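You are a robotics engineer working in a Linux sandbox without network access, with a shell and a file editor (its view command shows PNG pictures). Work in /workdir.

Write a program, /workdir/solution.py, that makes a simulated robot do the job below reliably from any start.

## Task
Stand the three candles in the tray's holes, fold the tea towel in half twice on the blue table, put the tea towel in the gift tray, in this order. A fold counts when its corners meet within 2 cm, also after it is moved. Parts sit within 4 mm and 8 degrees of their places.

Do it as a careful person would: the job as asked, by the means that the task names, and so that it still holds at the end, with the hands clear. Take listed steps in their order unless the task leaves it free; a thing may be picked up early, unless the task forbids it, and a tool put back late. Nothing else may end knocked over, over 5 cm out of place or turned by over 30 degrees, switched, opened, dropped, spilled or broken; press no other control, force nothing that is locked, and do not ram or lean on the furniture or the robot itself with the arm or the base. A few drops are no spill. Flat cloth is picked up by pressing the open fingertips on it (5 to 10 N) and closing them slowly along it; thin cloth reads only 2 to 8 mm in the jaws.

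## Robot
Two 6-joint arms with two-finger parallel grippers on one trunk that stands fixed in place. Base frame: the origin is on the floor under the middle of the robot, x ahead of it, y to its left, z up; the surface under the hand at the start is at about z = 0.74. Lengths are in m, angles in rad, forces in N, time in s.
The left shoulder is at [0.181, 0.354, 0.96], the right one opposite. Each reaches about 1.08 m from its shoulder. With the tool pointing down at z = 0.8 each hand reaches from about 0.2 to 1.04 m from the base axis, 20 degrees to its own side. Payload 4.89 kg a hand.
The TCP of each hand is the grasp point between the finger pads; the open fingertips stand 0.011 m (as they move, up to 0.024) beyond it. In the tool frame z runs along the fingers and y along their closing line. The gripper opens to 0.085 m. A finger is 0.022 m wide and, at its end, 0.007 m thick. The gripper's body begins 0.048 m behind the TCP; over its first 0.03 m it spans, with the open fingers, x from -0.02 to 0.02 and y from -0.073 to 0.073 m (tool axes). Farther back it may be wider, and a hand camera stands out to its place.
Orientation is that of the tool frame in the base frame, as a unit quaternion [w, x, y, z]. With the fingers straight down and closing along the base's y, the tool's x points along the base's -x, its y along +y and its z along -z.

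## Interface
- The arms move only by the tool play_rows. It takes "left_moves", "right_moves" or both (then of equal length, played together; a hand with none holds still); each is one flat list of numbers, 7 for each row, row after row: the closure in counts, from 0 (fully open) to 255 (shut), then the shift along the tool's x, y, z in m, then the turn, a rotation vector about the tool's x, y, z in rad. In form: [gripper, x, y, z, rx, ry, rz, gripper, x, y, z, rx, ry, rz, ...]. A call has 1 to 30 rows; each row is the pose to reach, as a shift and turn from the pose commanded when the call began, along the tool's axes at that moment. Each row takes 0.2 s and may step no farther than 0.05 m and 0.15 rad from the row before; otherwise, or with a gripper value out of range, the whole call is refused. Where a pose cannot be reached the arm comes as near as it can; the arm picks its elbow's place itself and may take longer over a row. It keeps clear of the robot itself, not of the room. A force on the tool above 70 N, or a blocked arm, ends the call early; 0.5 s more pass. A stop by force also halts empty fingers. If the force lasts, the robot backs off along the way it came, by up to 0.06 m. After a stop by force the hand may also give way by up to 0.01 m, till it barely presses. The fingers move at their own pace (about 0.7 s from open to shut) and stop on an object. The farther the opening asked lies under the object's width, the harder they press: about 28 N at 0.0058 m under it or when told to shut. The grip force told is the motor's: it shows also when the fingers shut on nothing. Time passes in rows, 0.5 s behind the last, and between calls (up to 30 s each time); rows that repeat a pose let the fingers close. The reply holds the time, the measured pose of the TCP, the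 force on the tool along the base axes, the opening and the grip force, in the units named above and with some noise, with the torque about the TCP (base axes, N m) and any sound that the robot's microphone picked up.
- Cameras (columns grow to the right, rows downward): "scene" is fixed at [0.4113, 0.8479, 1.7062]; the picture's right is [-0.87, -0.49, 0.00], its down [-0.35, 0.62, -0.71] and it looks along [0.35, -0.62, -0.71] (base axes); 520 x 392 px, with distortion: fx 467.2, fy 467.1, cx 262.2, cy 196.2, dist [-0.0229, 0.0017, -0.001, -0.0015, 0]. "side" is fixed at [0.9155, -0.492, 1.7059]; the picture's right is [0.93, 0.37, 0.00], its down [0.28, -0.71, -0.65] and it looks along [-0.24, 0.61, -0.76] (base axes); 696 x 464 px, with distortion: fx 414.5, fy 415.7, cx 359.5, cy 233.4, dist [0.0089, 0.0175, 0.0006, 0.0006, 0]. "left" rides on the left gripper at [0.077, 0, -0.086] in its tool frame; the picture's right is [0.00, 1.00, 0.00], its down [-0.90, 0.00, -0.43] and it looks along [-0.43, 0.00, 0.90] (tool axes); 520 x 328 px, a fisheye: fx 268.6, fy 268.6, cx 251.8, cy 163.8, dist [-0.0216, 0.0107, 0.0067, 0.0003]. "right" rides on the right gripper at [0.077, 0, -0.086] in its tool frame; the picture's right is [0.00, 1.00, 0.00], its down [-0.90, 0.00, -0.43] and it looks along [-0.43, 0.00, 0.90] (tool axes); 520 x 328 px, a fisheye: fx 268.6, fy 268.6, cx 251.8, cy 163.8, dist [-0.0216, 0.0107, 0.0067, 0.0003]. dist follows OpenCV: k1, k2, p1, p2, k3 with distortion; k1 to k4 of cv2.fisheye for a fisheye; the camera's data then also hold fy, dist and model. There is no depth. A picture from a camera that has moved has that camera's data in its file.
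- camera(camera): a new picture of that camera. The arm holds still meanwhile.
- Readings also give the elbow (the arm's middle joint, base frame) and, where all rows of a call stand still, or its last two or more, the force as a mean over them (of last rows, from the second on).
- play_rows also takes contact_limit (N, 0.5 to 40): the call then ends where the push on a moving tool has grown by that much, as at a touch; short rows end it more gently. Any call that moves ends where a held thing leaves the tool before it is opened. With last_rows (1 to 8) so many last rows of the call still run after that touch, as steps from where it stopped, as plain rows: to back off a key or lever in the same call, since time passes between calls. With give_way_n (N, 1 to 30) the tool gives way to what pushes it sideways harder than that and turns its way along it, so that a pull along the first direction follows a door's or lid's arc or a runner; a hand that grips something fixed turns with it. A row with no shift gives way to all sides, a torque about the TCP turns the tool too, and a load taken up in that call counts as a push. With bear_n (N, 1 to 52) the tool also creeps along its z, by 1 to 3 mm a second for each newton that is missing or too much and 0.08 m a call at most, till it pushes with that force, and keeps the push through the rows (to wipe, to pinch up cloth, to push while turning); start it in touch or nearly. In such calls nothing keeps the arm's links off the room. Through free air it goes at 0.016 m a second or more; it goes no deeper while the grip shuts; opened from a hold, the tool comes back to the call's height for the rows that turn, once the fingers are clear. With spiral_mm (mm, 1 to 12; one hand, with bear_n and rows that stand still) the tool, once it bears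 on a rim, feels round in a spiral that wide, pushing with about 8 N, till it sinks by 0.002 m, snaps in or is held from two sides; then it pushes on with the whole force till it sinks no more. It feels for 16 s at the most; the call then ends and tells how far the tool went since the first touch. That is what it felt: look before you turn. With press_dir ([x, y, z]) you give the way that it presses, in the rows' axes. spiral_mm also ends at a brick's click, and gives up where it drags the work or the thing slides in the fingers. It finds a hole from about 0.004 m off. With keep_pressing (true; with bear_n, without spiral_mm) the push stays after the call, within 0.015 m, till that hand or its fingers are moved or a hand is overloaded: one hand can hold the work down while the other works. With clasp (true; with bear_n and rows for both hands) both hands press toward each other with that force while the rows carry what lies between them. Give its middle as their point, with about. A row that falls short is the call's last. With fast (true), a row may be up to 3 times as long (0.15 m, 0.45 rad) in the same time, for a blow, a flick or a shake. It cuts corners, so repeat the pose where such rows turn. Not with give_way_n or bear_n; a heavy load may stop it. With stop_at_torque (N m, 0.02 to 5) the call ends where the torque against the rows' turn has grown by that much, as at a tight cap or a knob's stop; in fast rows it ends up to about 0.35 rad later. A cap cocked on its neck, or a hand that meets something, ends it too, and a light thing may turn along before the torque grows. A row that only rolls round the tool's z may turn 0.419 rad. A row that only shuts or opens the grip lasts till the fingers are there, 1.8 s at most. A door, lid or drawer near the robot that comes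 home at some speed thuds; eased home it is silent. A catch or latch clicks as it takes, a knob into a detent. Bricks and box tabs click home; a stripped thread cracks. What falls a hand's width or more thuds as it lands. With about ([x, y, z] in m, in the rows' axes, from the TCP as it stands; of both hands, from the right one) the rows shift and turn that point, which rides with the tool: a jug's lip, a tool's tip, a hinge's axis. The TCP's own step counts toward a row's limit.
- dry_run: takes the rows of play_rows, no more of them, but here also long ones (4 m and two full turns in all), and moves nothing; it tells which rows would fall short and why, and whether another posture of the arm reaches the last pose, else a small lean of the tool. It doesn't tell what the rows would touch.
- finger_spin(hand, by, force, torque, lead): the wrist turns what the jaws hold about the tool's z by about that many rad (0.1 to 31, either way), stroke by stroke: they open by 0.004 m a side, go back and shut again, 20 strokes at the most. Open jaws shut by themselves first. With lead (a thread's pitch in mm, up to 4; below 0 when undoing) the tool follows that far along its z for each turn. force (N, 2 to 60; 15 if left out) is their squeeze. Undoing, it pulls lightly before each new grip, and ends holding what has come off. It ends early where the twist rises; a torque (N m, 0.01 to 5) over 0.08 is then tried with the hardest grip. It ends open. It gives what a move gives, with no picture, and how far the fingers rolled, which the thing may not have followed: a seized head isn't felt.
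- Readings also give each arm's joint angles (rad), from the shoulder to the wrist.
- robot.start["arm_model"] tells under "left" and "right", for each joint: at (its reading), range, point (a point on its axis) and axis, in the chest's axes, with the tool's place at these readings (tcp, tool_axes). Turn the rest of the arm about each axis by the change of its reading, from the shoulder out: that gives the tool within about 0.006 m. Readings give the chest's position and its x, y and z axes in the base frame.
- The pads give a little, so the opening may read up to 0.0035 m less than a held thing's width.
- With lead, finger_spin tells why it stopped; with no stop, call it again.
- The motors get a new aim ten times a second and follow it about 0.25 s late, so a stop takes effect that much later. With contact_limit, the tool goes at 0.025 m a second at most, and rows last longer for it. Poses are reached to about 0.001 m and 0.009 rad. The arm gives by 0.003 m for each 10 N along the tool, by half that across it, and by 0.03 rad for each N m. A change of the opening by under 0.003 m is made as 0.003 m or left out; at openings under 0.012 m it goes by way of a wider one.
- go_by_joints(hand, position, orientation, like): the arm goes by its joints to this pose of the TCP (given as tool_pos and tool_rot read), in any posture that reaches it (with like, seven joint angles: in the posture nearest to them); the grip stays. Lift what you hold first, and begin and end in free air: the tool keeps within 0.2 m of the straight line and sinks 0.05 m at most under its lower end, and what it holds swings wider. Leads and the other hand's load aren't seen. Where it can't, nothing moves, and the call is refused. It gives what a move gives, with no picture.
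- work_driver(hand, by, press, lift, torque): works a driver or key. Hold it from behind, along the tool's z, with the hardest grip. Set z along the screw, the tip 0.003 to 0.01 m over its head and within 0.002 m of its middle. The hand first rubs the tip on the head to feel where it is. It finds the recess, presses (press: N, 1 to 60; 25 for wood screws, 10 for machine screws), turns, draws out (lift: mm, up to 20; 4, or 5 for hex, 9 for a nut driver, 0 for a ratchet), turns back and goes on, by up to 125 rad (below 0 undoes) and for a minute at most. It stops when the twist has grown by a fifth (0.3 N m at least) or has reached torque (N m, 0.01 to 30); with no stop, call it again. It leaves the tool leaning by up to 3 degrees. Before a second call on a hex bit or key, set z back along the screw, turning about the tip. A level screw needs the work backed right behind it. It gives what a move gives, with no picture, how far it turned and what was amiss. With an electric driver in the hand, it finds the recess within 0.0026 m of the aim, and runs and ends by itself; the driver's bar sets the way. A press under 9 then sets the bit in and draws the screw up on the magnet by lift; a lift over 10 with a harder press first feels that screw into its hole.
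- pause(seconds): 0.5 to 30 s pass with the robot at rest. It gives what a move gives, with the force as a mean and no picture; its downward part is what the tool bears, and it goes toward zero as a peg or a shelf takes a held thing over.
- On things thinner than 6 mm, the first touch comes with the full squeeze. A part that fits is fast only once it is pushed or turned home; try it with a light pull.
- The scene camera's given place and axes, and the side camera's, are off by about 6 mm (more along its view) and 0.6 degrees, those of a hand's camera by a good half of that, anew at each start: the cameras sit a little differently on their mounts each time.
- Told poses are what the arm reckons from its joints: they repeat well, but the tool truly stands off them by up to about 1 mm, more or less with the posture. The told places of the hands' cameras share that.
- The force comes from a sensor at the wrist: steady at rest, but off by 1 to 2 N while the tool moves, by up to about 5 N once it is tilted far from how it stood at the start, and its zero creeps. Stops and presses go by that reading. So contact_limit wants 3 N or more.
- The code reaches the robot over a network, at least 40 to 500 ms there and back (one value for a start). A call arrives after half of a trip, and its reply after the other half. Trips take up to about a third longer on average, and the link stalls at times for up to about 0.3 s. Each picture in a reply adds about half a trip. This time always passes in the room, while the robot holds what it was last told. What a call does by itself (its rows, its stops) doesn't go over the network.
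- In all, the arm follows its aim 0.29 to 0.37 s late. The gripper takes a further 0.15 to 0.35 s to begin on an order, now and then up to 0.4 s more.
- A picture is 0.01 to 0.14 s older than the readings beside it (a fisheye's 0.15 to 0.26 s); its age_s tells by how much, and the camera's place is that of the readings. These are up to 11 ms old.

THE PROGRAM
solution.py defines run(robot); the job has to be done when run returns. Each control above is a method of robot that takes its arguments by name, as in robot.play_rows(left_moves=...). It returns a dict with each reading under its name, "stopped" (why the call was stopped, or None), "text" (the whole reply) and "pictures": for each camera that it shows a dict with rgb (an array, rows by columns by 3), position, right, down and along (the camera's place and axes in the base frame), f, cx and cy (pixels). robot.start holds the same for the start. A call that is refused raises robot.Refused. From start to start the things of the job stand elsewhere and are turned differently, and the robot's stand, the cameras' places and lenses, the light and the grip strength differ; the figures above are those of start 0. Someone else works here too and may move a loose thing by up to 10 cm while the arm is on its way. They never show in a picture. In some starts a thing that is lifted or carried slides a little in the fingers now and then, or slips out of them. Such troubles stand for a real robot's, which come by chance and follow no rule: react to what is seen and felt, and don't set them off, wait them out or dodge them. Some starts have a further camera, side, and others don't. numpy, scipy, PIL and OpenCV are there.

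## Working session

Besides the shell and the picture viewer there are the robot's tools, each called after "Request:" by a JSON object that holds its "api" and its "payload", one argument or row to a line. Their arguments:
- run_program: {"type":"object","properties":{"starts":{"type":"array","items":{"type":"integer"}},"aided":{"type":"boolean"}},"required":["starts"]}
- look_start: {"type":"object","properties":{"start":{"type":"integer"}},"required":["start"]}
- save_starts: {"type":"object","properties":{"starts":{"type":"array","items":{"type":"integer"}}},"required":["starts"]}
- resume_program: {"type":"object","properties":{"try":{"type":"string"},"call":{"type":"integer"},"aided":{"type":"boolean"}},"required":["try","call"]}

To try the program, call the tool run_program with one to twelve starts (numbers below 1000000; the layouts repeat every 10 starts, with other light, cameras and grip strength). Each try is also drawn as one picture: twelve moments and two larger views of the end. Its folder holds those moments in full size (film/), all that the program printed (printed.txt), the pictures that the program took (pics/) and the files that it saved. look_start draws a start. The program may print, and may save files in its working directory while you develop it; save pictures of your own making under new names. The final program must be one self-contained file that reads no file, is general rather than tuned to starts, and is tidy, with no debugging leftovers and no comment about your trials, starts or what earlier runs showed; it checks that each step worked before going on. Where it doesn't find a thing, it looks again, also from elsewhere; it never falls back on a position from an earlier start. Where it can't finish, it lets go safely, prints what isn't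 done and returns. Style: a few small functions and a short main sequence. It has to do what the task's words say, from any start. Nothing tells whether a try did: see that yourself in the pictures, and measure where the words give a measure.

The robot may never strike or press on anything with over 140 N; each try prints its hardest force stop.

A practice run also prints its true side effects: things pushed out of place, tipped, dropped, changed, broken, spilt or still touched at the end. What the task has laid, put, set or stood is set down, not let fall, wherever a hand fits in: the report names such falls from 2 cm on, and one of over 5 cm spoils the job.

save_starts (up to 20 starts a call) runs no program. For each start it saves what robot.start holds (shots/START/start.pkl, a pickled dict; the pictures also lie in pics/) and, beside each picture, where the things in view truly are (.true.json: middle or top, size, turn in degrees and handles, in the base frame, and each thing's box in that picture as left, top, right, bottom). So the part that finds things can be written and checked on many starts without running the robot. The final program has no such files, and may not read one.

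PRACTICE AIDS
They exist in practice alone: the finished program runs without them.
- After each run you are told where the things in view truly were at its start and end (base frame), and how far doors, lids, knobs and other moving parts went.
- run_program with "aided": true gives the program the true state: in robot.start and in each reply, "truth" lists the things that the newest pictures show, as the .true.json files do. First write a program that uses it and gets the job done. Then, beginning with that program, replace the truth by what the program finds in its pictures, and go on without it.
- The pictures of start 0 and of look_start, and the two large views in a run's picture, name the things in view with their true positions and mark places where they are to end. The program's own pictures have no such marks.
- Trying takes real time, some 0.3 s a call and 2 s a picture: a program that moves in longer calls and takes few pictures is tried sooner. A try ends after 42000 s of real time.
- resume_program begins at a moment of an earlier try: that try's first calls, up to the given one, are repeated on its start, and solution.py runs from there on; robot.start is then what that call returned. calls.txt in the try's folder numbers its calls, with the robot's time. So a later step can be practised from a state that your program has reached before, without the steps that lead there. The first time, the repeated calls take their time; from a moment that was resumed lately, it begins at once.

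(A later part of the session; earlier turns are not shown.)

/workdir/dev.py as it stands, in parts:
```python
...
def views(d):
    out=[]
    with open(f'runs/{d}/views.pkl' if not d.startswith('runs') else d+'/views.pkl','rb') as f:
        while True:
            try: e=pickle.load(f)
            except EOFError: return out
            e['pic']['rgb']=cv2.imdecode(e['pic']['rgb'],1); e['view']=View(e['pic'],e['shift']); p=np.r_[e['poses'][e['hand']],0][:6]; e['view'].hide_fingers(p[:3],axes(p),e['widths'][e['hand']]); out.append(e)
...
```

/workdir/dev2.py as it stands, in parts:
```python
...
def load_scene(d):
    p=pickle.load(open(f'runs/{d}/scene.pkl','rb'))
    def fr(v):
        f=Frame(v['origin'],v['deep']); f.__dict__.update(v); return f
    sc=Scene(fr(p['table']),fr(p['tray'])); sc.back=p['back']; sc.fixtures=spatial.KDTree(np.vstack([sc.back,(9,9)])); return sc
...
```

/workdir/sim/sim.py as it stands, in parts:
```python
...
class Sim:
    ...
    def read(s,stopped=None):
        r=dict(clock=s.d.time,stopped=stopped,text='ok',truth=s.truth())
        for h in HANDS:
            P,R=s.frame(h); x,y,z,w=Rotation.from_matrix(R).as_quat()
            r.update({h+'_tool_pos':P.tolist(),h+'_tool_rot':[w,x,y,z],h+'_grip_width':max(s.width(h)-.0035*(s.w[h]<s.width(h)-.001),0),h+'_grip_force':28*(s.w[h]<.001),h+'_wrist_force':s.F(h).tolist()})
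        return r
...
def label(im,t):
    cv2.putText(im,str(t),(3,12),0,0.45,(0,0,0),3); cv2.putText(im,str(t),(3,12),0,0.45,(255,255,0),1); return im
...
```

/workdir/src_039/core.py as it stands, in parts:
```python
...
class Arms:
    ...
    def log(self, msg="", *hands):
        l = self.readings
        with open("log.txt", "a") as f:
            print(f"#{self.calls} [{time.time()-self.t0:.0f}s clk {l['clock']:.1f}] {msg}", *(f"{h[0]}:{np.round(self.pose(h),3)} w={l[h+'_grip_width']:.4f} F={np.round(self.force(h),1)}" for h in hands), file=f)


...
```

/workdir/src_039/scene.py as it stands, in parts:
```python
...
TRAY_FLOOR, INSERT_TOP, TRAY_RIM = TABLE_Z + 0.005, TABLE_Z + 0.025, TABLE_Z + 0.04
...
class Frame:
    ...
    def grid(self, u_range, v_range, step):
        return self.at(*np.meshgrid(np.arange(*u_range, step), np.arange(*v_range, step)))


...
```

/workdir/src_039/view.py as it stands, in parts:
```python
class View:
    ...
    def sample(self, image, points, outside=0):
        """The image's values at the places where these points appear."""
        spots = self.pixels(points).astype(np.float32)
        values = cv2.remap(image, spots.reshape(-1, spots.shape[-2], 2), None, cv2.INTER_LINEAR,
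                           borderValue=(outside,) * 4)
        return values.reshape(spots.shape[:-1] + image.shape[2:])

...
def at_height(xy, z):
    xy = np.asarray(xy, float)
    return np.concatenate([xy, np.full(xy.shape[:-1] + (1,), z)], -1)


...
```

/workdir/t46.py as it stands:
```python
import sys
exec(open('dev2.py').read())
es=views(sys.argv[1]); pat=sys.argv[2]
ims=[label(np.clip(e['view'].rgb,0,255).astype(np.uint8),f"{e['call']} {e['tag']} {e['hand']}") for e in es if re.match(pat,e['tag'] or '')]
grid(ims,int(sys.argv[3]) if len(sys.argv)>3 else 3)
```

View /workdir/pics/m1.png

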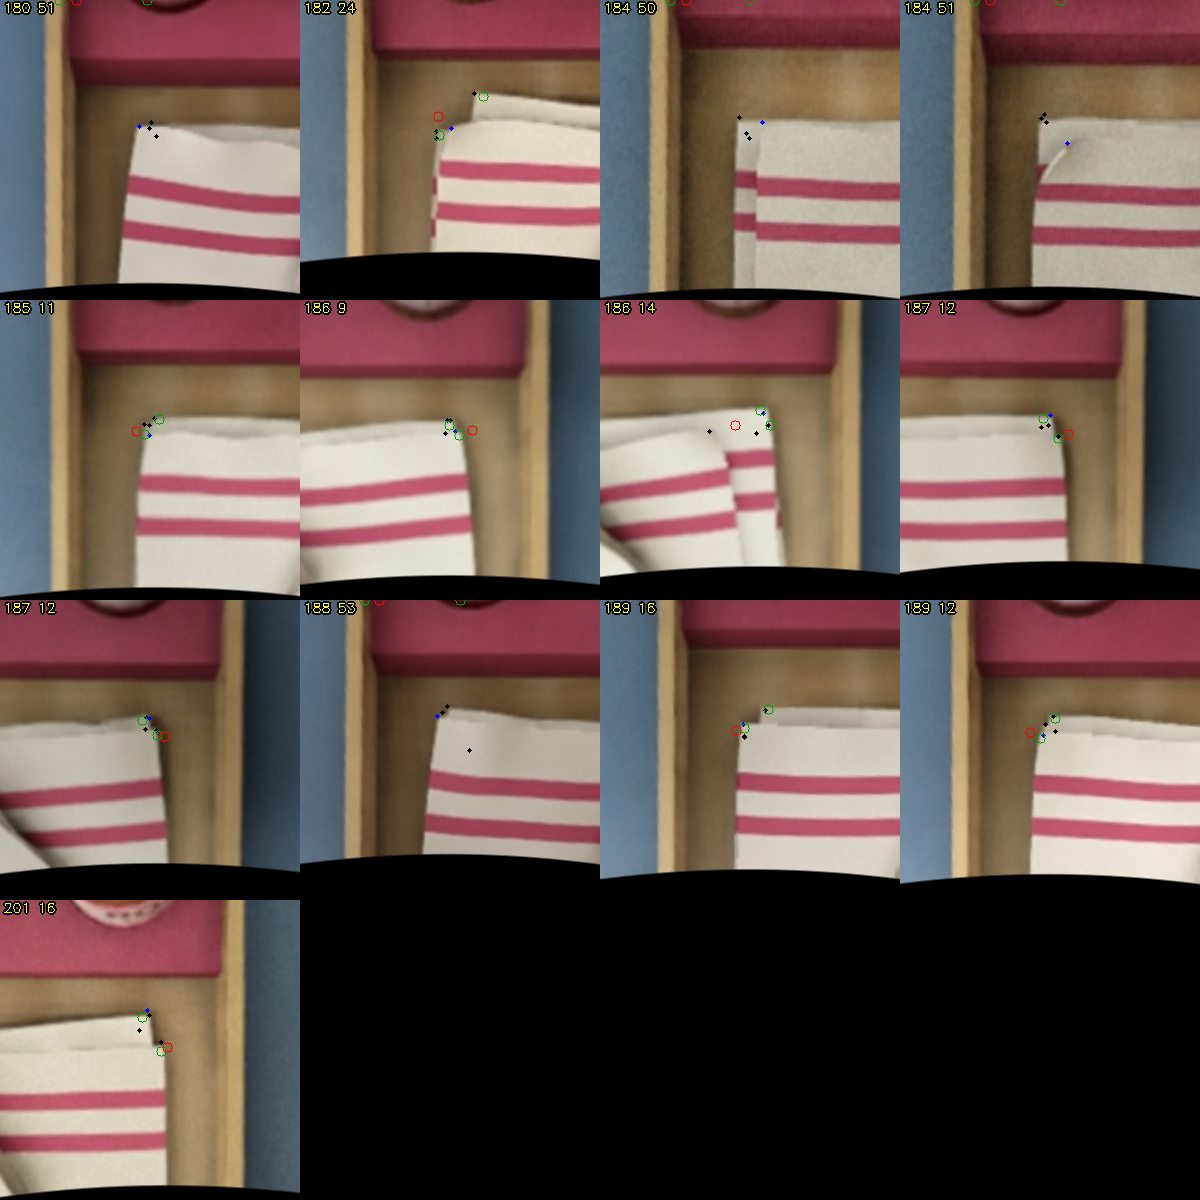

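View /workdir/pics/m.png

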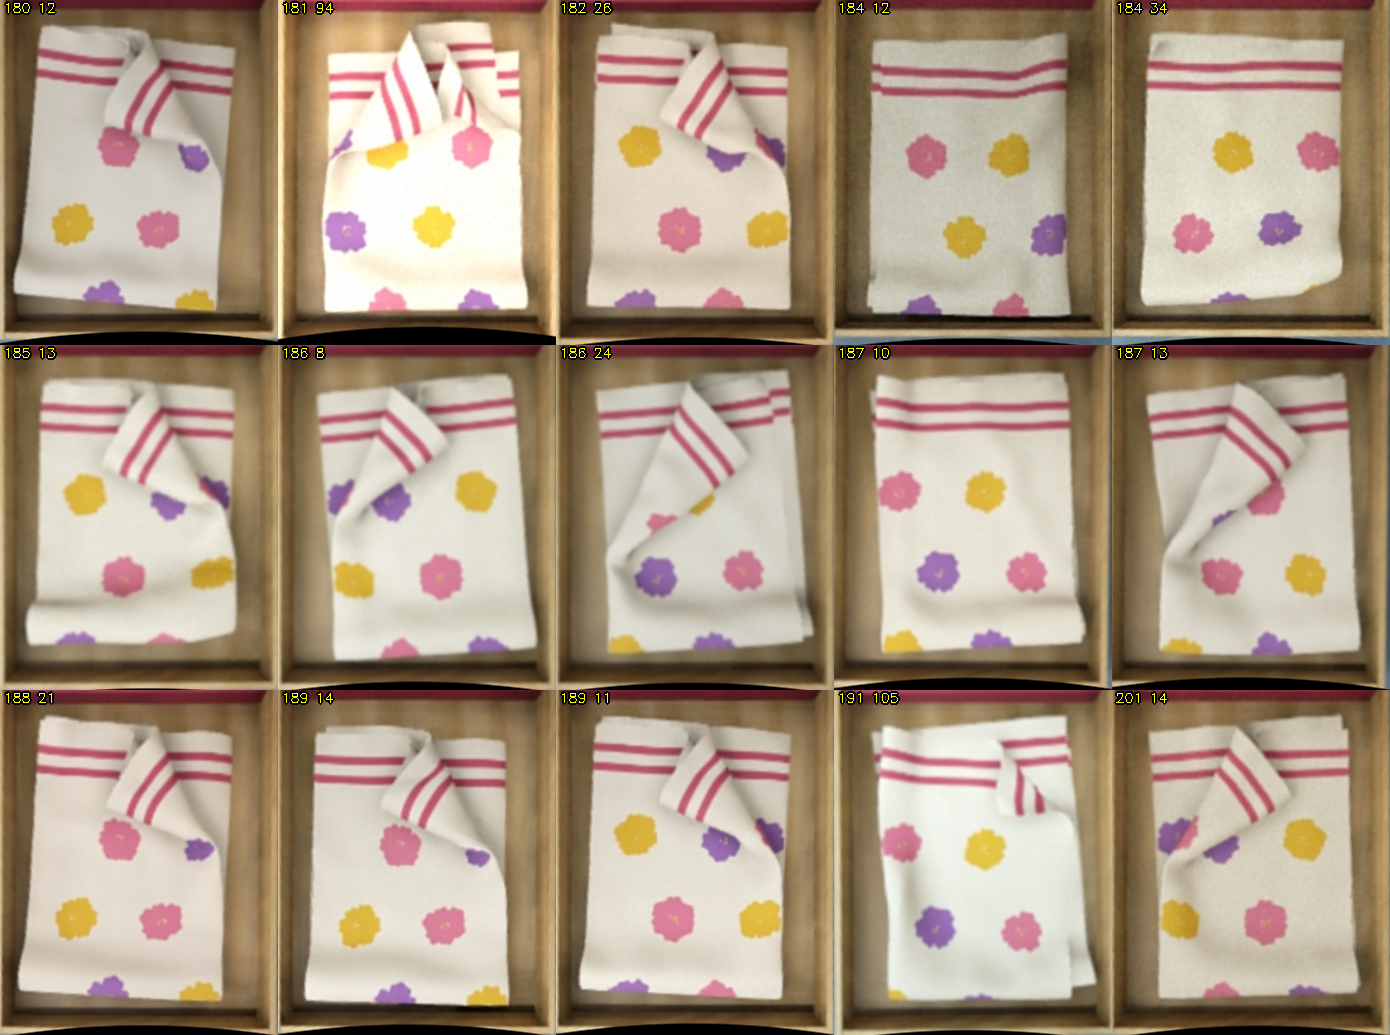

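```bash
cd /workdir; ls -la sim; ls runs | sed 's/_start.*//' | uniq -c | tail -30; for v in 029 030 034 035 036; do echo "--- $v"; grep -n -A3 -E '^(UP_WAY|DOWN_WAY)' src_$v/fold.py | cut -c1-200; grep -n 'hold = Hold(brink, {"right"' src_$v/fold.py; done
```

```text
total 84
drwxr-xr-x  2 agent agent  4096 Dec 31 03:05 .
drwxr-xr-x 19 agent agent  4096 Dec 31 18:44 ..
-rw-r--r--  1 agent agent  9281 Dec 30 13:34 MUJOCO_LOG.TXT
-rw-r--r--  1 agent agent  2021 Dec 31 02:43 a.txt
-rw-r--r--  1 agent agent   706 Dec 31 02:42 b.txt
-rw-r--r--  1 agent agent   614 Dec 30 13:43 c.txt
-rwxr-xr-x  1 agent agent   105 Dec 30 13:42 run.sh
-rw-r--r--  1 agent agent  1126 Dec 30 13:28 s0.py
-rw-r--r--  1 agent agent   954 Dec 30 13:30 s1.py
-rw-r--r--  1 agent agent   432 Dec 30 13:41 s2.py
-rw-r--r--  1 agent agent   928 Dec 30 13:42 s3.py
-rw-r--r--  1 agent agent   439 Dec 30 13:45 s4.py
-rw-r--r--  1 agent agent   674 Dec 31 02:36 s5.py
-rw-r--r--  1 agent agent  1246 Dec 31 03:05 s6.py
-rw-r--r--  1 agent agent   500 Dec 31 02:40 s7.py
-rw-r--r--  1 agent agent 15768 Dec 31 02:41 sim.py
     12 010
     12 011
      1 012
     12 013
      1 014
      1 015
      1 016
     12 017
      1 018
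      1 019
      1 020
      1 021
      1 022
      1 023
      1 024
      1 025
      1 026
      1 027
      1 028
      1 029
     12 030
      1 031
      1 032
      1 033
      1 034
     12 035
     12 036
      1 037
      1 038
     12 039
--- 029
--- 030
--- 034
11:UP_WAY = [(0, 0.03, 0.9), (0.09, 0.2, 0.9), (0.09, 0.31, 0.7)]
12:DOWN_WAY = [(-0.3, 0.31, 0.5), (-0.41, 0.31, 0.5), (-0.41, 0.225, 0.5), (-0.3, 0.19, 0.3), (-0.2, 0.11, 0.1), (-0.12, 0.04, 0),
13-            (-0.095, 0.017, -0.1)]
14-OFF_WAY = [(-0.085, 0.03, -0.05), (-0.085, 0.1, 0)]
15-
--- 035
12:UP_WAY = [(0, 0.03, 0.9), (0.09, 0.2, 0.9), (0.09, 0.31, 0.7)]
13:DOWN_WAY = [(-0.3, 0.31, 0.5), (-0.41, 0.31, 0.5), (-0.41, 0.225, 0.5), (-0.3, 0.19, 0.3), (-0.2, 0.11, 0.1), (-0.12, 0.04, 0),
14-            (-0.095, 0.017, -0.1)]
15-OFF_WAY = [(-0.085, 0.03, -0.05), (-0.085, 0.1, 0)]
16-
325:    hold = Hold(brink, {"right": 0.016 * SIDE[anchor]})
--- 036
14:UP_WAY = [(0, 0.03, 0.9), (0.09, 0.2, 0.9), (0.09, 0.31, 0.7)]
15:DOWN_WAY = [(-0.3, 0.31, 0.5), (-0.41, 0.31, 0.5), (-0.41, 0.225, 0.5), (-0.3, 0.19, 0.3), (-0.2, 0.11, 0.1), (-0.12, 0.04, 0),
16-            (-0.095, 0.017, -0.1)]
17-OFF_WAY = [(-0.085, 0.03, -0.05), (-0.085, 0.1, 0)]
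18-
323:    hold = Hold(brink, {"right": 0.016 * SIDE[anchor]})grep: src_029/fold.py: No such file or directory
grep: src_029/fold.py: No such file or directory
grep: src_030/fold.py: No such file or directory
grep: src_030/fold.py: No such file or directory
```

```bash
cd /workdir; cp pics/m.png pics/m2.png; python3 - <<'E'
import sys,glob
exec(open('dev2.py').read())
ims=[]
for d in sorted(x[5:] for x in glob.glob('runs/0[23]*_*')):
    if d.startswith('039') or not os.path.exists(f'runs/{d}/scene.pkl') or not os.path.exists(f'runs/{d}/views.pkl'): continue
    try: sc=load_scene(d); es=views(d)
    except Exception as ex: print(d,ex); continue
    for e in [e for e in es if (e['tag'] or '').startswith('tray')]:
        t=[x for x in e['truth'] or [] if x['name']=='tea towel']; v=e['view']
        P=sc.tray.grid((-0.125,0.125),(-0.34,-0.03),0.0012)[::-1,::-1]; z=TRAY_FLOOR+0.008
        im=np.clip(v.sample(v.rgb,at_height(P,z)),0,255).astype(np.uint8).copy()
        tc=np.array(t[0]['own_corners']) if t else None
        ims.append(label(im,f"{d[:3]}_{d[9:]} {1000*spatial.distance.pdist(tc).max():.0f}" if t else d))
grid(ims,7)
E
```

```text
(no output)
```

View /workdir/pics/m.png

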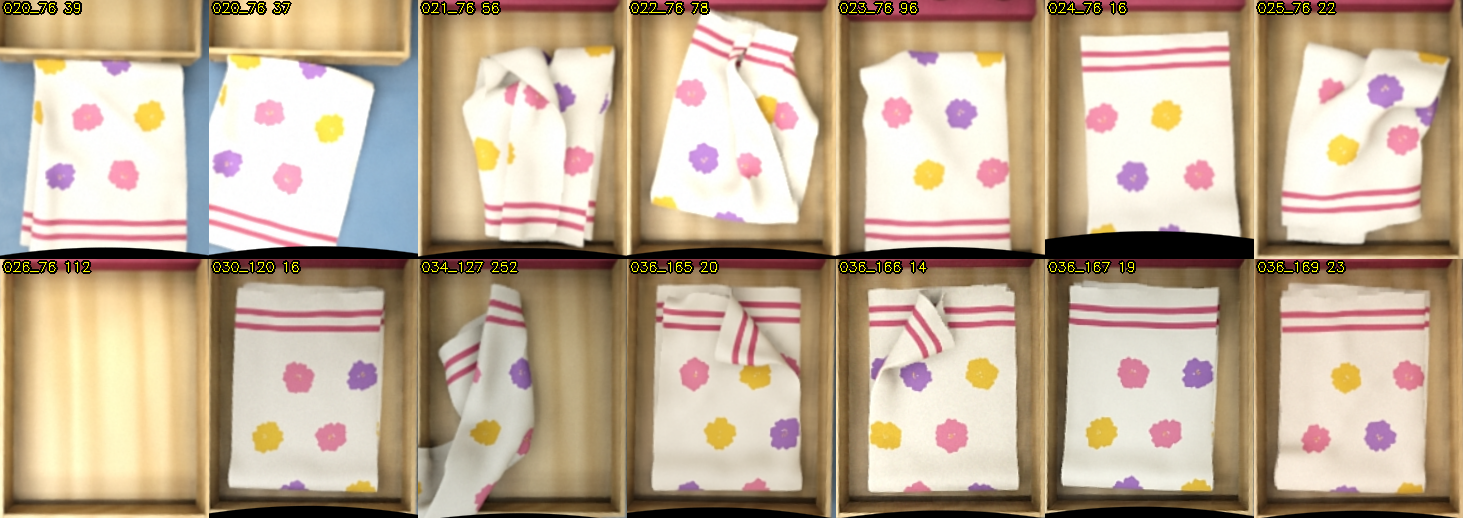

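```bash
cd /workdir; ls src_024 src_029 src_030 src_034; grep -n -B2 -A32 'def put_in_tray' src_030/*.py | cut -c1-220; grep -n -A25 'def put_in_tray' src_034/fold.py| cut -c1-200; cat exp_r8.py | cut -c1-220 | head -120
```

```text
src_024:
candles.py
core.py
fold1.py
fold2.py
scene.py
towel.py
towelsee.py
view.py

src_029:
candles.py
core.py
fold1.py
fold2.py
scene.py
towel.py
towelsee.py
view.py

src_030:
candles.py
core.py
fold1.py
fold2.py
scene.py
towel.py
towelsee.py
view.py

src_034:
candles.py
core.py
fold.py
scene.py
towel.py
towelsee.py
view.py


def leaning(frame, v, height, yaw, lean, u=0, tilt=0):
    """Shut fingertips here that point along the frame's v by lean; less far back where the arm's reach ends."""
    sign = np.sign(across(towards(yaw)) @ frame.deep)
    poses = [tip_pose(frame.at(u, v), height, yaw, tilt, sign * more) for more in np.arange(lean, 0.91, 0.05)]
    return next((pose for pose in poses if spare_reach("right", pose) > 0.01), poses[0])


def follow(arms, frame, way, yaw, speed=0.2, **more):
    arms.move({"right": [leaning(frame, v, height, yaw, *rest) for v, height, *rest in way], **more}, speed, cloth=True)


def top_view(arms, scene, frame, v, tag):
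    arms.move({"right": [raised(arms.aim["right"], max(arms.aim["right"][2], 0.86)), view_pose("right", at_height(frame.at(0, v), TABLE_Z), 0.36, frame.yaw, 0, 0.2)]}, jaws={"right": JAW_SPAN})
    arms.tag = tag
    cloth = Cloth(scene, [arms.look("right")])
    report(arms, tag, frame)
    return cloth


def run(robot):
    arms, scene, p = resumed(robot)
    edge, depth = Frame(*p["edge"]), 0.174
    raise_ridge(arms, edge.at(0, depth - 0.018), edge.deep)
    clasp(arms, reach_tip("right", edge.at(0, depth / 2 + 0.003), 0.006, arms.aim["right"][3], roll=0))
    brink, tray, yaw = Frame((0.59, -0.12), (1, 0)), scene.tray, -np.pi / 2
    watch = view_pose("left", at_height(brink.at(0, -0.03), TABLE_Z + 0.14), 0.48, brink.yaw - np.pi / 2, 1.15, 0.15)

    def slide(cloth, sign):
        tail = packet_nose(cloth, sign * brink.deep)
        press_on(arms, {"right": raised(tip_pose(tail.at(0, -0.135), 0.004, wrap(tail.yaw + np.pi / 2)), CLOTH_Z + 0.004 + FINGER - finger_retreat(0.08))}, 0.08)
        here = arms.aim["right"]
        end = np.r_[brink.at(0, 0.135 - 0.034), here[2], yaw, 0, 0]
        arms.move({"right": [np.r_[here[:3], end[3:]], end, end]}, 0.1)
        arms.move({"right": [raised(end, end[2] + 0.07)]})
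        side_look(arms, "slid", brink)
        return np.sign(brink.uv(cloth_truth(arms))[:, 0].mean())

    def take(u, probes=(), tilt=0):
        follow(arms, brink, [(-0.06, 0.1, 0.4, u), (-0.07, -0.001, 0.9, u), (-0.004, -0.001, 0.9, u)], yaw, left=[watch])
        for there in probes:
            follow(arms, brink, [(-0.004, -0.001, 0.9, there)], yaw, 0.1)
            arms.grip({"right": 0}, 4)
            arms.log(f"probe {there:.3f}", "right")
            arms.grip({"right": 0.07})
        if probes:
            side_look(arms, "probed", brink)
            follow(arms, brink, [(-0.004, -0.001, 0.9, u)], yaw, 0.1)
        arms.grip({"right": 0}, 5)
        arms.log(f"regripped {u}", "right")
        follow(arms, brink, [(0.0, 0.03, 0.9, u), (0.08, 0.2, 0.9, 0.7 * u, tilt), (0.08, 0.31, 0.7, 0.3 * u, tilt), (-0.04, 0.31, 0.5, 0.3 * u, tilt)], yaw, 0.15)
        snap(arms, "hang", brink, "left")

    def lay_down(frame, u, tag, low=False, tilt=0, floor=0):
        way = [(-0.41, 0.31, 0.5, 0.3 * u, tilt)]
        way += ([(-0.43, 0.075, 0.2, 0.6 * u, tilt), (-0.3, 0.075, 0, 0.8 * u, tilt / 2), (-0.2, 0.05, 0, u)] if low else
                [(-0.41, 0.225, 0.5, 0.3 * u, tilt), (-0.3, 0.19, 0.3, 0.5 * u, tilt), (-0.2, 0.11, 0.1, 0.8 * u, tilt / 2), (-0.12, 0.04, 0, u)])
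        follow(arms, frame, way + [(-0.095, 0.017 - floor, -0.1, u)], yaw, 0.12)
        side_look(arms, tag, frame)

    def let_off(frame, u, floor=0):
        arms.grip({"right": 0.025})
        follow(arms, frame, [(-0.085, 0.03 - floor, -0.05, u), (-0.085, 0.1, 0, u)], yaw, 0.1)

    def up(u):
        follow(arms, tray, [(-0.12, 0.05, 0, u), (-0.25, 0.22, 0.3, 0.6 * u), (-0.28, 0.31, 0.5, 0.3 * u)], yaw, 0.15)

    arms.move({"right": [raised(arms.aim["right"], 0.86), leaning(brink, 0.08, 0.22, -0.8, 0)]}, cloth=True)
    follow(arms, brink, [(0.05, 0.28, -0.6), (-0.06, 0.29, -1.1), (-0.06, 0.028, -1.1), (0.1, 0.028, -1.1), (0.205, 0.028, -0.55), (0.255, 0.008, -0.3)], yaw)
    release(arms, {"right": 0.004 * brink.deep}, 0.03)
    mimic = Frame(brink.at(0, 0.37), brink.deep)
    side = slide(top_view(arms, scene, brink, 0.1, "packet"), -1)
    outer = np.abs(brink.uv(cloth_truth(arms))[:, 0]).max()
    u = side * 0.05
    take(u, [side * (outer + 0.011 - overlap) for overlap in (0.006, 0.014, 0.022)])
    lay_down(tray, u, "tray medium")
    up(u)
    lay_down(mimic, u, "table medium", floor=0.005)
    let_off(mimic, u, 0.005)
    side = slide(top_view(arms, scene, brink, 0.12, "packet"), 1)
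    u = side * 0.05
    take(u, tilt=-0.35 * side)
    lay_down(tray, u, "tray tilt", tilt=-0.35 * side)
    up(u)
    lay_down(tray, u, "tray low", low=True)
    let_off(tray, u)
    top_view(arms, scene, tray, -0.17, "tray")
```

```bash
cd /workdir; ls runs/024_start76 runs/024_start76/film | head -40; cut -c1-220 runs/024_start76/log.txt | head -70; grep -E 'packet|slid|nipped|held|tray|laid' runs/034_start127/log.txt | cut -c1-220 | tail -12
```

```text
runs/024_start76:
calls.txt
film
film.png
log.txt
pics
printed.txt
scene.pkl
solution.py
views.pkl

runs/024_start76/film:
00_274s.png
01_288s.png
02_319s.png
03_337s.png
04_345s.png
05_367s.png
06_383s.png
07_404s.png
08_405s.png
09_431s.png
10_446s.png
11_454s.png
#0 [0s clk 275.6] resumed 013_start76:122
#4 [66s clk 285.5] pinched 0.055 r:[ 0.77  -0.012  0.766 -0.006  0.004  0.002] w=0.0036 F=[ 0.2 -0.4  9. ]
#9 [118s clk 293.3] clasped 0.04 r:[ 0.703 -0.011  0.772 -0.006 -0.002 -0.   ] w=0.0036 F=[ 0.6 -0.5 -0.5]
#15 [252s clk 308.7] == packet: [[85, 34, 0], [82, 36, 7], [81, 27, 5], [82, 31, 1]] open 0.27 top 0.756 pairs [4, 6, 8, 8, 9, 9]
#20 [295s clk 318.3] == slid: [[89, -21, 0], [86, -19, 7], [86, -28, 5], [86, -24, 1]] open 0.27 top 0.755 pairs [4, 6, 8, 8, 9, 9]
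#23 [319s clk 328.0] probe 0.094 r:[ 0.567 -0.026  0.764 -1.571  0.003  0.914] w=0.0036 F=[-0.7 -0.7  1.2]
#26 [355s clk 334.4] probe 0.086 r:[ 0.566 -0.034  0.763 -1.58  -0.009  0.903] w=0.0041 F=[-1.6 -0.5  2.1]
#29 [422s clk 341.9] probe 0.078 r:[ 0.564 -0.043  0.758 -1.565  0.009  0.882] w=0.0071 F=[-3.2 -1.   3.9]
#31 [463s clk 345.0] == probed: [[90, -30, -17], [88, -44, -2], [87, -48, -5], [88, -39, -12]] open 0.25 top 0.755 pairs [5, 10, 11, 11, 21, 22]
#33 [554s clk 355.3] regripped 0.05 r:[ 0.566 -0.07   0.754 -1.578 -0.01   0.867] w=0.0125 F=[-2.2 -0.4 -0.4]
#35 [605s clk 359.6] == hang: [[52, -63, 313], [46, -65, 359], [50, -59, 329], [49, -59, 321]] open 0.09 top 1.1 pairs [8, 9, 17, 31, 39, 46]
#38 [730s clk 369.4] == tray medium: [[92, -113, 33], [83, -91, 70], [85, -105, 43], [85, -107, 35]] open 0.21 top 0.811 pairs [8, 9, 15, 30, 39, 44]
#42 [876s clk 382.9] == table medium: [[92, -113, 28], [82, -92, 66], [84, -105, 39], [85, -107, 30]] open 0.21 top 0.807 pairs [9, 9, 16, 30, 39, 45]
#46 [935s clk 390.4] == packet: [[94, 310, 11], [90, 338, 0], [86, 336, 11], [89, 319, 18]] open 0.26 top 0.762 pairs [12, 12, 19, 26, 27, 30]
#51 [1132s clk 405.1] == slid: [[-95, 0, 13], [-99, -24, -8], [-95, -25, 8], [-95, -8, 17]] open 0.26 top 0.761 pairs [9, 17, 19, 25, 30, 32]
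#53 [1227s clk 419.4] regripped -0.05 r:[ 0.567 -0.17   0.762 -1.574 -0.003  0.903] w=0.0041 F=[-0.2 -0.7  0.4]
#55 [1284s clk 423.6] == hang: [[-58, -47, 331], [-27, -84, 323], [-50, -59, 347], [-55, -51, 341]] open 0.08 top 1.088 pairs [11, 11, 22, 42, 47, 49]
#58 [1412s clk 433.1] == tray tilt: [[-95, -86, 16], [-83, -118, 45], [-91, -81, 39], [-93, -82, 24]] open 0.24 top 0.786 pairs [9, 15, 24, 38, 43, 45]
#62 [1634s clk 445.6] == tray low: [[-94, -83, 16], [-86, -115, 45], [-92, -81, 39], [-93, -80, 21]] open 0.24 top 0.786 pairs [6, 18, 23, 35, 43, 44]
#66 [1708s clk 453.6] == tray: [[-95, -78, 5], [-95, -63, 10], [-92, -63, 5], [-97, -73, 7]] open 0.26 top 0.766 pairs [6, 6, 11, 11, 15, 16]
#10 [77s clk 178.8] slid l:[ 0.669  0.23   0.765 -1.574 -0.     0.003] w=0.0000 F=[ 0.3 -0.1  3.2] r:[ 0.67  -0.225  0.766  1.571  0.003 -0.006] w=0.0000 F=[1.6 0.4 4.4]
#15 [123s clk 187.6] nipped l:[ 0.616  0.23   0.765 -1.566  0.004  0.897] w=0.0015 F=[ 0.  -1.   1.5] r:[ 0.616 -0.225  0.765  1.571  0.    -0.905] w=0.0015 F=[ 3.7  2.1 -1. ]
#32 [396s clk 222.6] slid r:[ 0.709  0.026  0.768 -0.005  0.375  0.256] w=0.0000 F=[ 2.  -0.5  3.7] l:[ 1.007 -0.022  0.766  0.003  0.681 -0.316] w=0.0000 F=[1.  0.1 4.2]
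#40 [465s clk 236.1] slid l:[ 0.669  0.08   0.768 -1.575  0.295  0.001] w=0.0000 F=[1.6 0.1 5.2] r:[ 0.67  -0.059  0.768  1.571  0.302 -0.001] w=0.0000 F=[ 0.9 -0.2  2.7]
#45 [523s clk 244.6] nipped l:[ 0.616  0.08   0.767 -1.575  0.299  0.898] w=0.0024 F=[ 0.3 -1.4  3.2] r:[ 0.616 -0.059  0.767  1.574  0.3   -0.902] w=0.0024 F=[ 2.4  2.6 -0.6]
#57 [747s clk 265.6] == packet: [[72, -14, 5], [80, -10, 5], [83, -11, 6], [85, -3, 0]] open 0.26 top 0.763 pairs [3, 9, 10, 10, 12, 18]
#60 [799s clk 272.5] slid r:[ 0.731  0.004  0.757 -0.002  0.002  0.   ] w=0.0801 F=[ 1.4 -0.6  1.3]
#62 [809s clk 273.5] == slid: [[114, 46, 4], [120, 52, 4], [122, 52, 6], [121, 62, 0]] open 0.26 top 0.761 pairs [3, 8, 10, 11, 12, 18]
#67 [868s clk 286.1] nipped r:[ 0.615  0.021  0.766  1.571  0.006 -0.905] w=0.0024 F=[4.6 2.2 1. ]
#70 [985s clk 298.1] laid r:[ 0.915 -0.4    0.783  1.572 -0.001  0.1  ] w=0.0024 F=[-0.6 -0.3  0.8]
#71 [987s clk 298.1] == held: [[265, -261, 8], [101, -141, 6], [48, -133, 6], [253, -246, 1]] open 0.28 top 0.819 pairs [20, 54, 185, 203, 234, 252]
#75 [1030s clk 304.6] == tray: [[265, -261, 8], [101, -143, 7], [49, -131, 5], [253, -246, 1]] open 0.28 top 0.816 pairs [20, 53, 184, 202, 234, 252]
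```

```bash
cd /workdir; cat src_030/fold2.py | cut -c1-200 | tail -75; sed -n '/^def put/,$p;/^def .*tray/,$p' src_034/fold.py | cut -c1-200 | uniq | head -40; grep -hE 'packet|slid|held|tray' runs/030_start12[0-9]/log.txt | cut -c1-200 | head -30
```

```text
    arms.move({"right": [raised(pose, arms.aim["right"][2]), at(opening)]}, jaws={"right": opening})
    arms.play({"right": [(at(share * opening), max(share - 0.3, 0) * opening) for share in (1, 0.65, 0.3, 0, 0)]})
    arms.log(f"clasped {opening}", "right")  # dev


def fold_across(arms, edge, depth, brink):
    """Lifts the strip by a ridge across its middle and draws it over the brink, which lays it down doubled.
    Returns on which side its corners then lie (1: left, -1: right), or None if the fingers missed the ridge."""
    side = np.sign(towards(crease_grip("right", edge.at(0, depth), edge.deep)[3]) @ edge.deep)
    raise_ridge(arms, crease_grip("right", edge.at(-side * SETBACK / 2, depth - 0.018), edge.deep))
    clasp(arms, reach_tip("right", edge.at(-side * SETBACK / 2, depth / 2 + 0.003), 0.006, arms.aim["right"][3], roll=0))
    snap(arms, "clasp", edge)  # dev
    if arms.width("right") < 0.0015:
        release(arms, {"right": (0, 0)})
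        return None
    lift(arms, {"right": brink.at(0, 0.06)}, 0.28, {"right": brink.yaw - np.pi / 2})
    follow(arms, brink, FOLD_WAY, speed=0.2)
    release(arms, {"right": 0.004 * brink.deep}, 0.03)
    return side


def see_packet(arms, scene, frame, v):
    """The towel as it shows from straight above this place."""
    return Cloth(scene, look_at(arms, {"right": at_height(frame.at(0, v), TABLE_Z)}, 0.36, frame.yaw, 0.0, 0.2))


def packet_tail(cloth, ahead):
    """A frame at the middle of the twice folded towel's end, v into the cloth and roughly along `ahead`."""
    middle, along, _, _ = bounding_box(cloth.points)
    box = Frame(middle, along * np.sign(along @ ahead))
    return Frame(box.at(0, -cloth.extent(middle, -box.deep)), box.deep)


def packet_misfit(cloth):
    """Roughly how far the layers of the twice folded towel are out of line, from the size of its outline."""
    if not 0.2 < cloth.share < 0.34:
        return np.inf
    _, _, length, width = bounding_box(cloth.points)
    cloth.dev = f"box {1000 * length:.0f} x {1000 * width:.0f} fill {len(cloth.points) * cloth.STEP ** 2 / length / width:.3f}"  # dev
    return 2 * np.hypot(max(length - PACKET_LENGTH - 0.004, 0), max(width - PACKET_WIDTH - 0.002, 0))


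def true_brink(view, brink):
    """This frame, moved to just inside of where the table's edge shows in a view from above."""
    blue = view.sample(view.blue(), at_height(brink.grid((-0.12, 0.13), (-0.0215, 0), 0.001), TABLE_Z)) > 0.5
    return Frame(brink.at(0, 0.0115 - 0.001 * np.median(blue.sum(axis=0))), brink.deep)


def slide_to_brink(arms, tail, brink):
    """Draws the packet along the table with the open fingertips till its open end juts out over the edge."""
    yaw = brink.yaw - np.pi / 2
    press_on(arms, {"right": tip_pose(tail.at(0, 0.135), 0.004 - finger_retreat(0.08), yaw + wrap(tail.yaw - brink.yaw))}, 0.08)
    end = pose_at((*brink.at(0, 0.135 - OVERHANG), arms.aim["right"][2]), yaw)
    arms.move({"right": [np.r_[arms.aim["right"][:3], end[3:]], end, end]}, 0.1)
    arms.move({"right": [raised(end, end[2] + 0.07)]})


def take_packet(arms, brink, u):
    """Shuts the fingers on the jutting end. Returns whether just the four layers are between them."""
    go(arms, {"right": leaning(brink, u, *TAKE_WAY[0])})
    follow(arms, brink, TAKE_WAY[1:], u, 0.2)
    arms.grip({"right": 0}, 5)
    arms.log(f"TAKEN {u:.3f}", "right")  # dev
    return 0.003 < arms.width("right") < 0.005


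def lay_in_tray(arms, tray, brink, u):
    """Lifts the held packet and draws it over the tray's near rim, so that it lies down turned over."""
    follow(arms, brink, UP_WAY, u)
    follow(arms, tray, DOWN_WAY, u)
    arms.log("laid", "right")  # dev
    side_look(arms, "held", tray)  # dev
    arms.grip({"right": 0.022})
    follow(arms, tray, OFF_WAY, u, 0.1)
def lay_in_tray(arms, hold):
    """Draws the hanging packet over the tray's near rim, so that it lies down turned over."""
    hold.follow(arms, DOWN_WAY, 0.15)
    arms.log("laid", "right")  # dev
    side_look(arms, "held", hold)  # dev
    arms.grip({"right": 0.022})
    hold.follow(arms, OFF_WAY, 0.1)
#200 [3726s clk 498.8] == packet: [[68, 43, 0], [65, 47, 14], [62, 39, 3], [70, 42, 2]] open 0.26 top 0.765 pairs [3, 8, 9, 14, 14, 15]
#207 [3801s clk 511.6] == slid: [[87, -23, 0], [84, -20, 14], [82, -27, 4], [89, -23, 2]] open 0.26 top 0.765 pairs [3, 8, 8, 12, 13, 15]
#216 [4008s clk 537.4] == held: [[79, -87, 45], [72, -63, 18], [77, -78, 40], [84, -80, 38]] open 0.25 top 0.786 pairs [8, 10, 11, 27, 29, 37]
#220 [4071s clk 545.5] == tray: [[89, -69, 12], [83, -59, 5], [80, -57, 6], [89, -64, 8]] open 0.27 top 0.766 pairs [4, 6, 8, 12, 14, 16]
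#292 [5818s clk 747.5] == packet: [[95, 48, 6], [51, 44, 2], [62, 44, 0], [81, 31, 0]] open 0.24 top 0.775 pairs [11, 23, 23, 33, 34, 44]
#178 [3614s clk 459.9] SHORT 0.717 stopped in row 3 (left hand): the held thing left the tool; the commanded pose is now the measured one l:[ 0.896 -0.173  0.86  -0.604  0.587 -0.006] w=0.0000 F=[0.  
#239 [4789s clk 570.8] == packet: [[92, 35, 0], [74, 32, 4], [-55, -42, -47], [-71, -35, -42]] open 0.24 top 0.774 pairs [18, 19, 157, 166, 172, 182]
#240 [5412s clk 638.0] == packet: [[111, 67, 0], [59, 30, 0], [83, 32, 4], [60, 28, 7]] open 0.26 top 0.772 pairs [7, 24, 24, 45, 64, 65]
#144 [2583s clk 336.0] == packet: [[68, 26, 1], [79, 62, 1], [55, 63, 12], [58, 36, 0]] open 0.26 top 0.764 pairs [14, 26, 30, 33, 37, 41]
#218 [4334s clk 520.6] == packet: [[49, 49, 6], [46, 39, 3], [55, 41, 0], [72, 71, 19]] open 0.24 top 0.786 pairs [10, 11, 12, 34, 39, 44]
#111 [1482s clk 236.8] == packet: [[79, 27, 2], [77, 30, 3], [84, 31, 5], [47, 34, 0]] open 0.25 top 0.763 pairs [4, 7, 7, 30, 33, 37]
#153 [2607s clk 355.0] == packet: [[52, 36, 0], [67, 26, 2], [75, 34, 6], [37, 35, 0]] open 0.25 top 0.763 pairs [12, 15, 18, 24, 31, 38]
#150 [2249s clk 332.4] SHORT 0.006 stopped in row 2 (left hand): the held thing left the tool; the commanded pose is now the measured one l:[ 0.732 -0.001  0.768  2.039 -0.006 -0.013] w=0.0180 F=[2.  
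```

```bash
cd /workdir; python3 t46.py 024_start76 'hang' 2; cp pics/m.png pics/m1.png; for s in 180 182 184 185 186 187 188 189 191 201 181; do python3 - $s <<'E'
import sys,re,glob,os
s=sys.argv[1]; L=open(f'/workdir/runs/039_start{s}/log.txt').read().split('\n')
iv=[]; 
for i,l in enumerate(L):
    if '== slid' in l: a=float(re.search(r'clk ([\d.]+)',l)[1])
    if '== held' in l: iv.append((a,float(re.search(r'clk ([\d.]+)',l)[1])))
for f in sorted(glob.glob(f'/workdir/runs/039_start{s}/film/*')):
    m=re.search(r'_(\d+)s',f)
    if m:
        for a,b in iv:
            if b-14<int(m[1])<b+1: print(f,int(m[1])-b)
E
done
```

```text
/workdir/runs/039_start180/film/09_463s.png -1.1999999999999886
/workdir/runs/039_start184/film/07_339s.png -8.600000000000023
/workdir/runs/039_start189/film/07_347s.png -11.699999999999989
/workdir/runs/039_start191/film/08_355s.png -9.5
```

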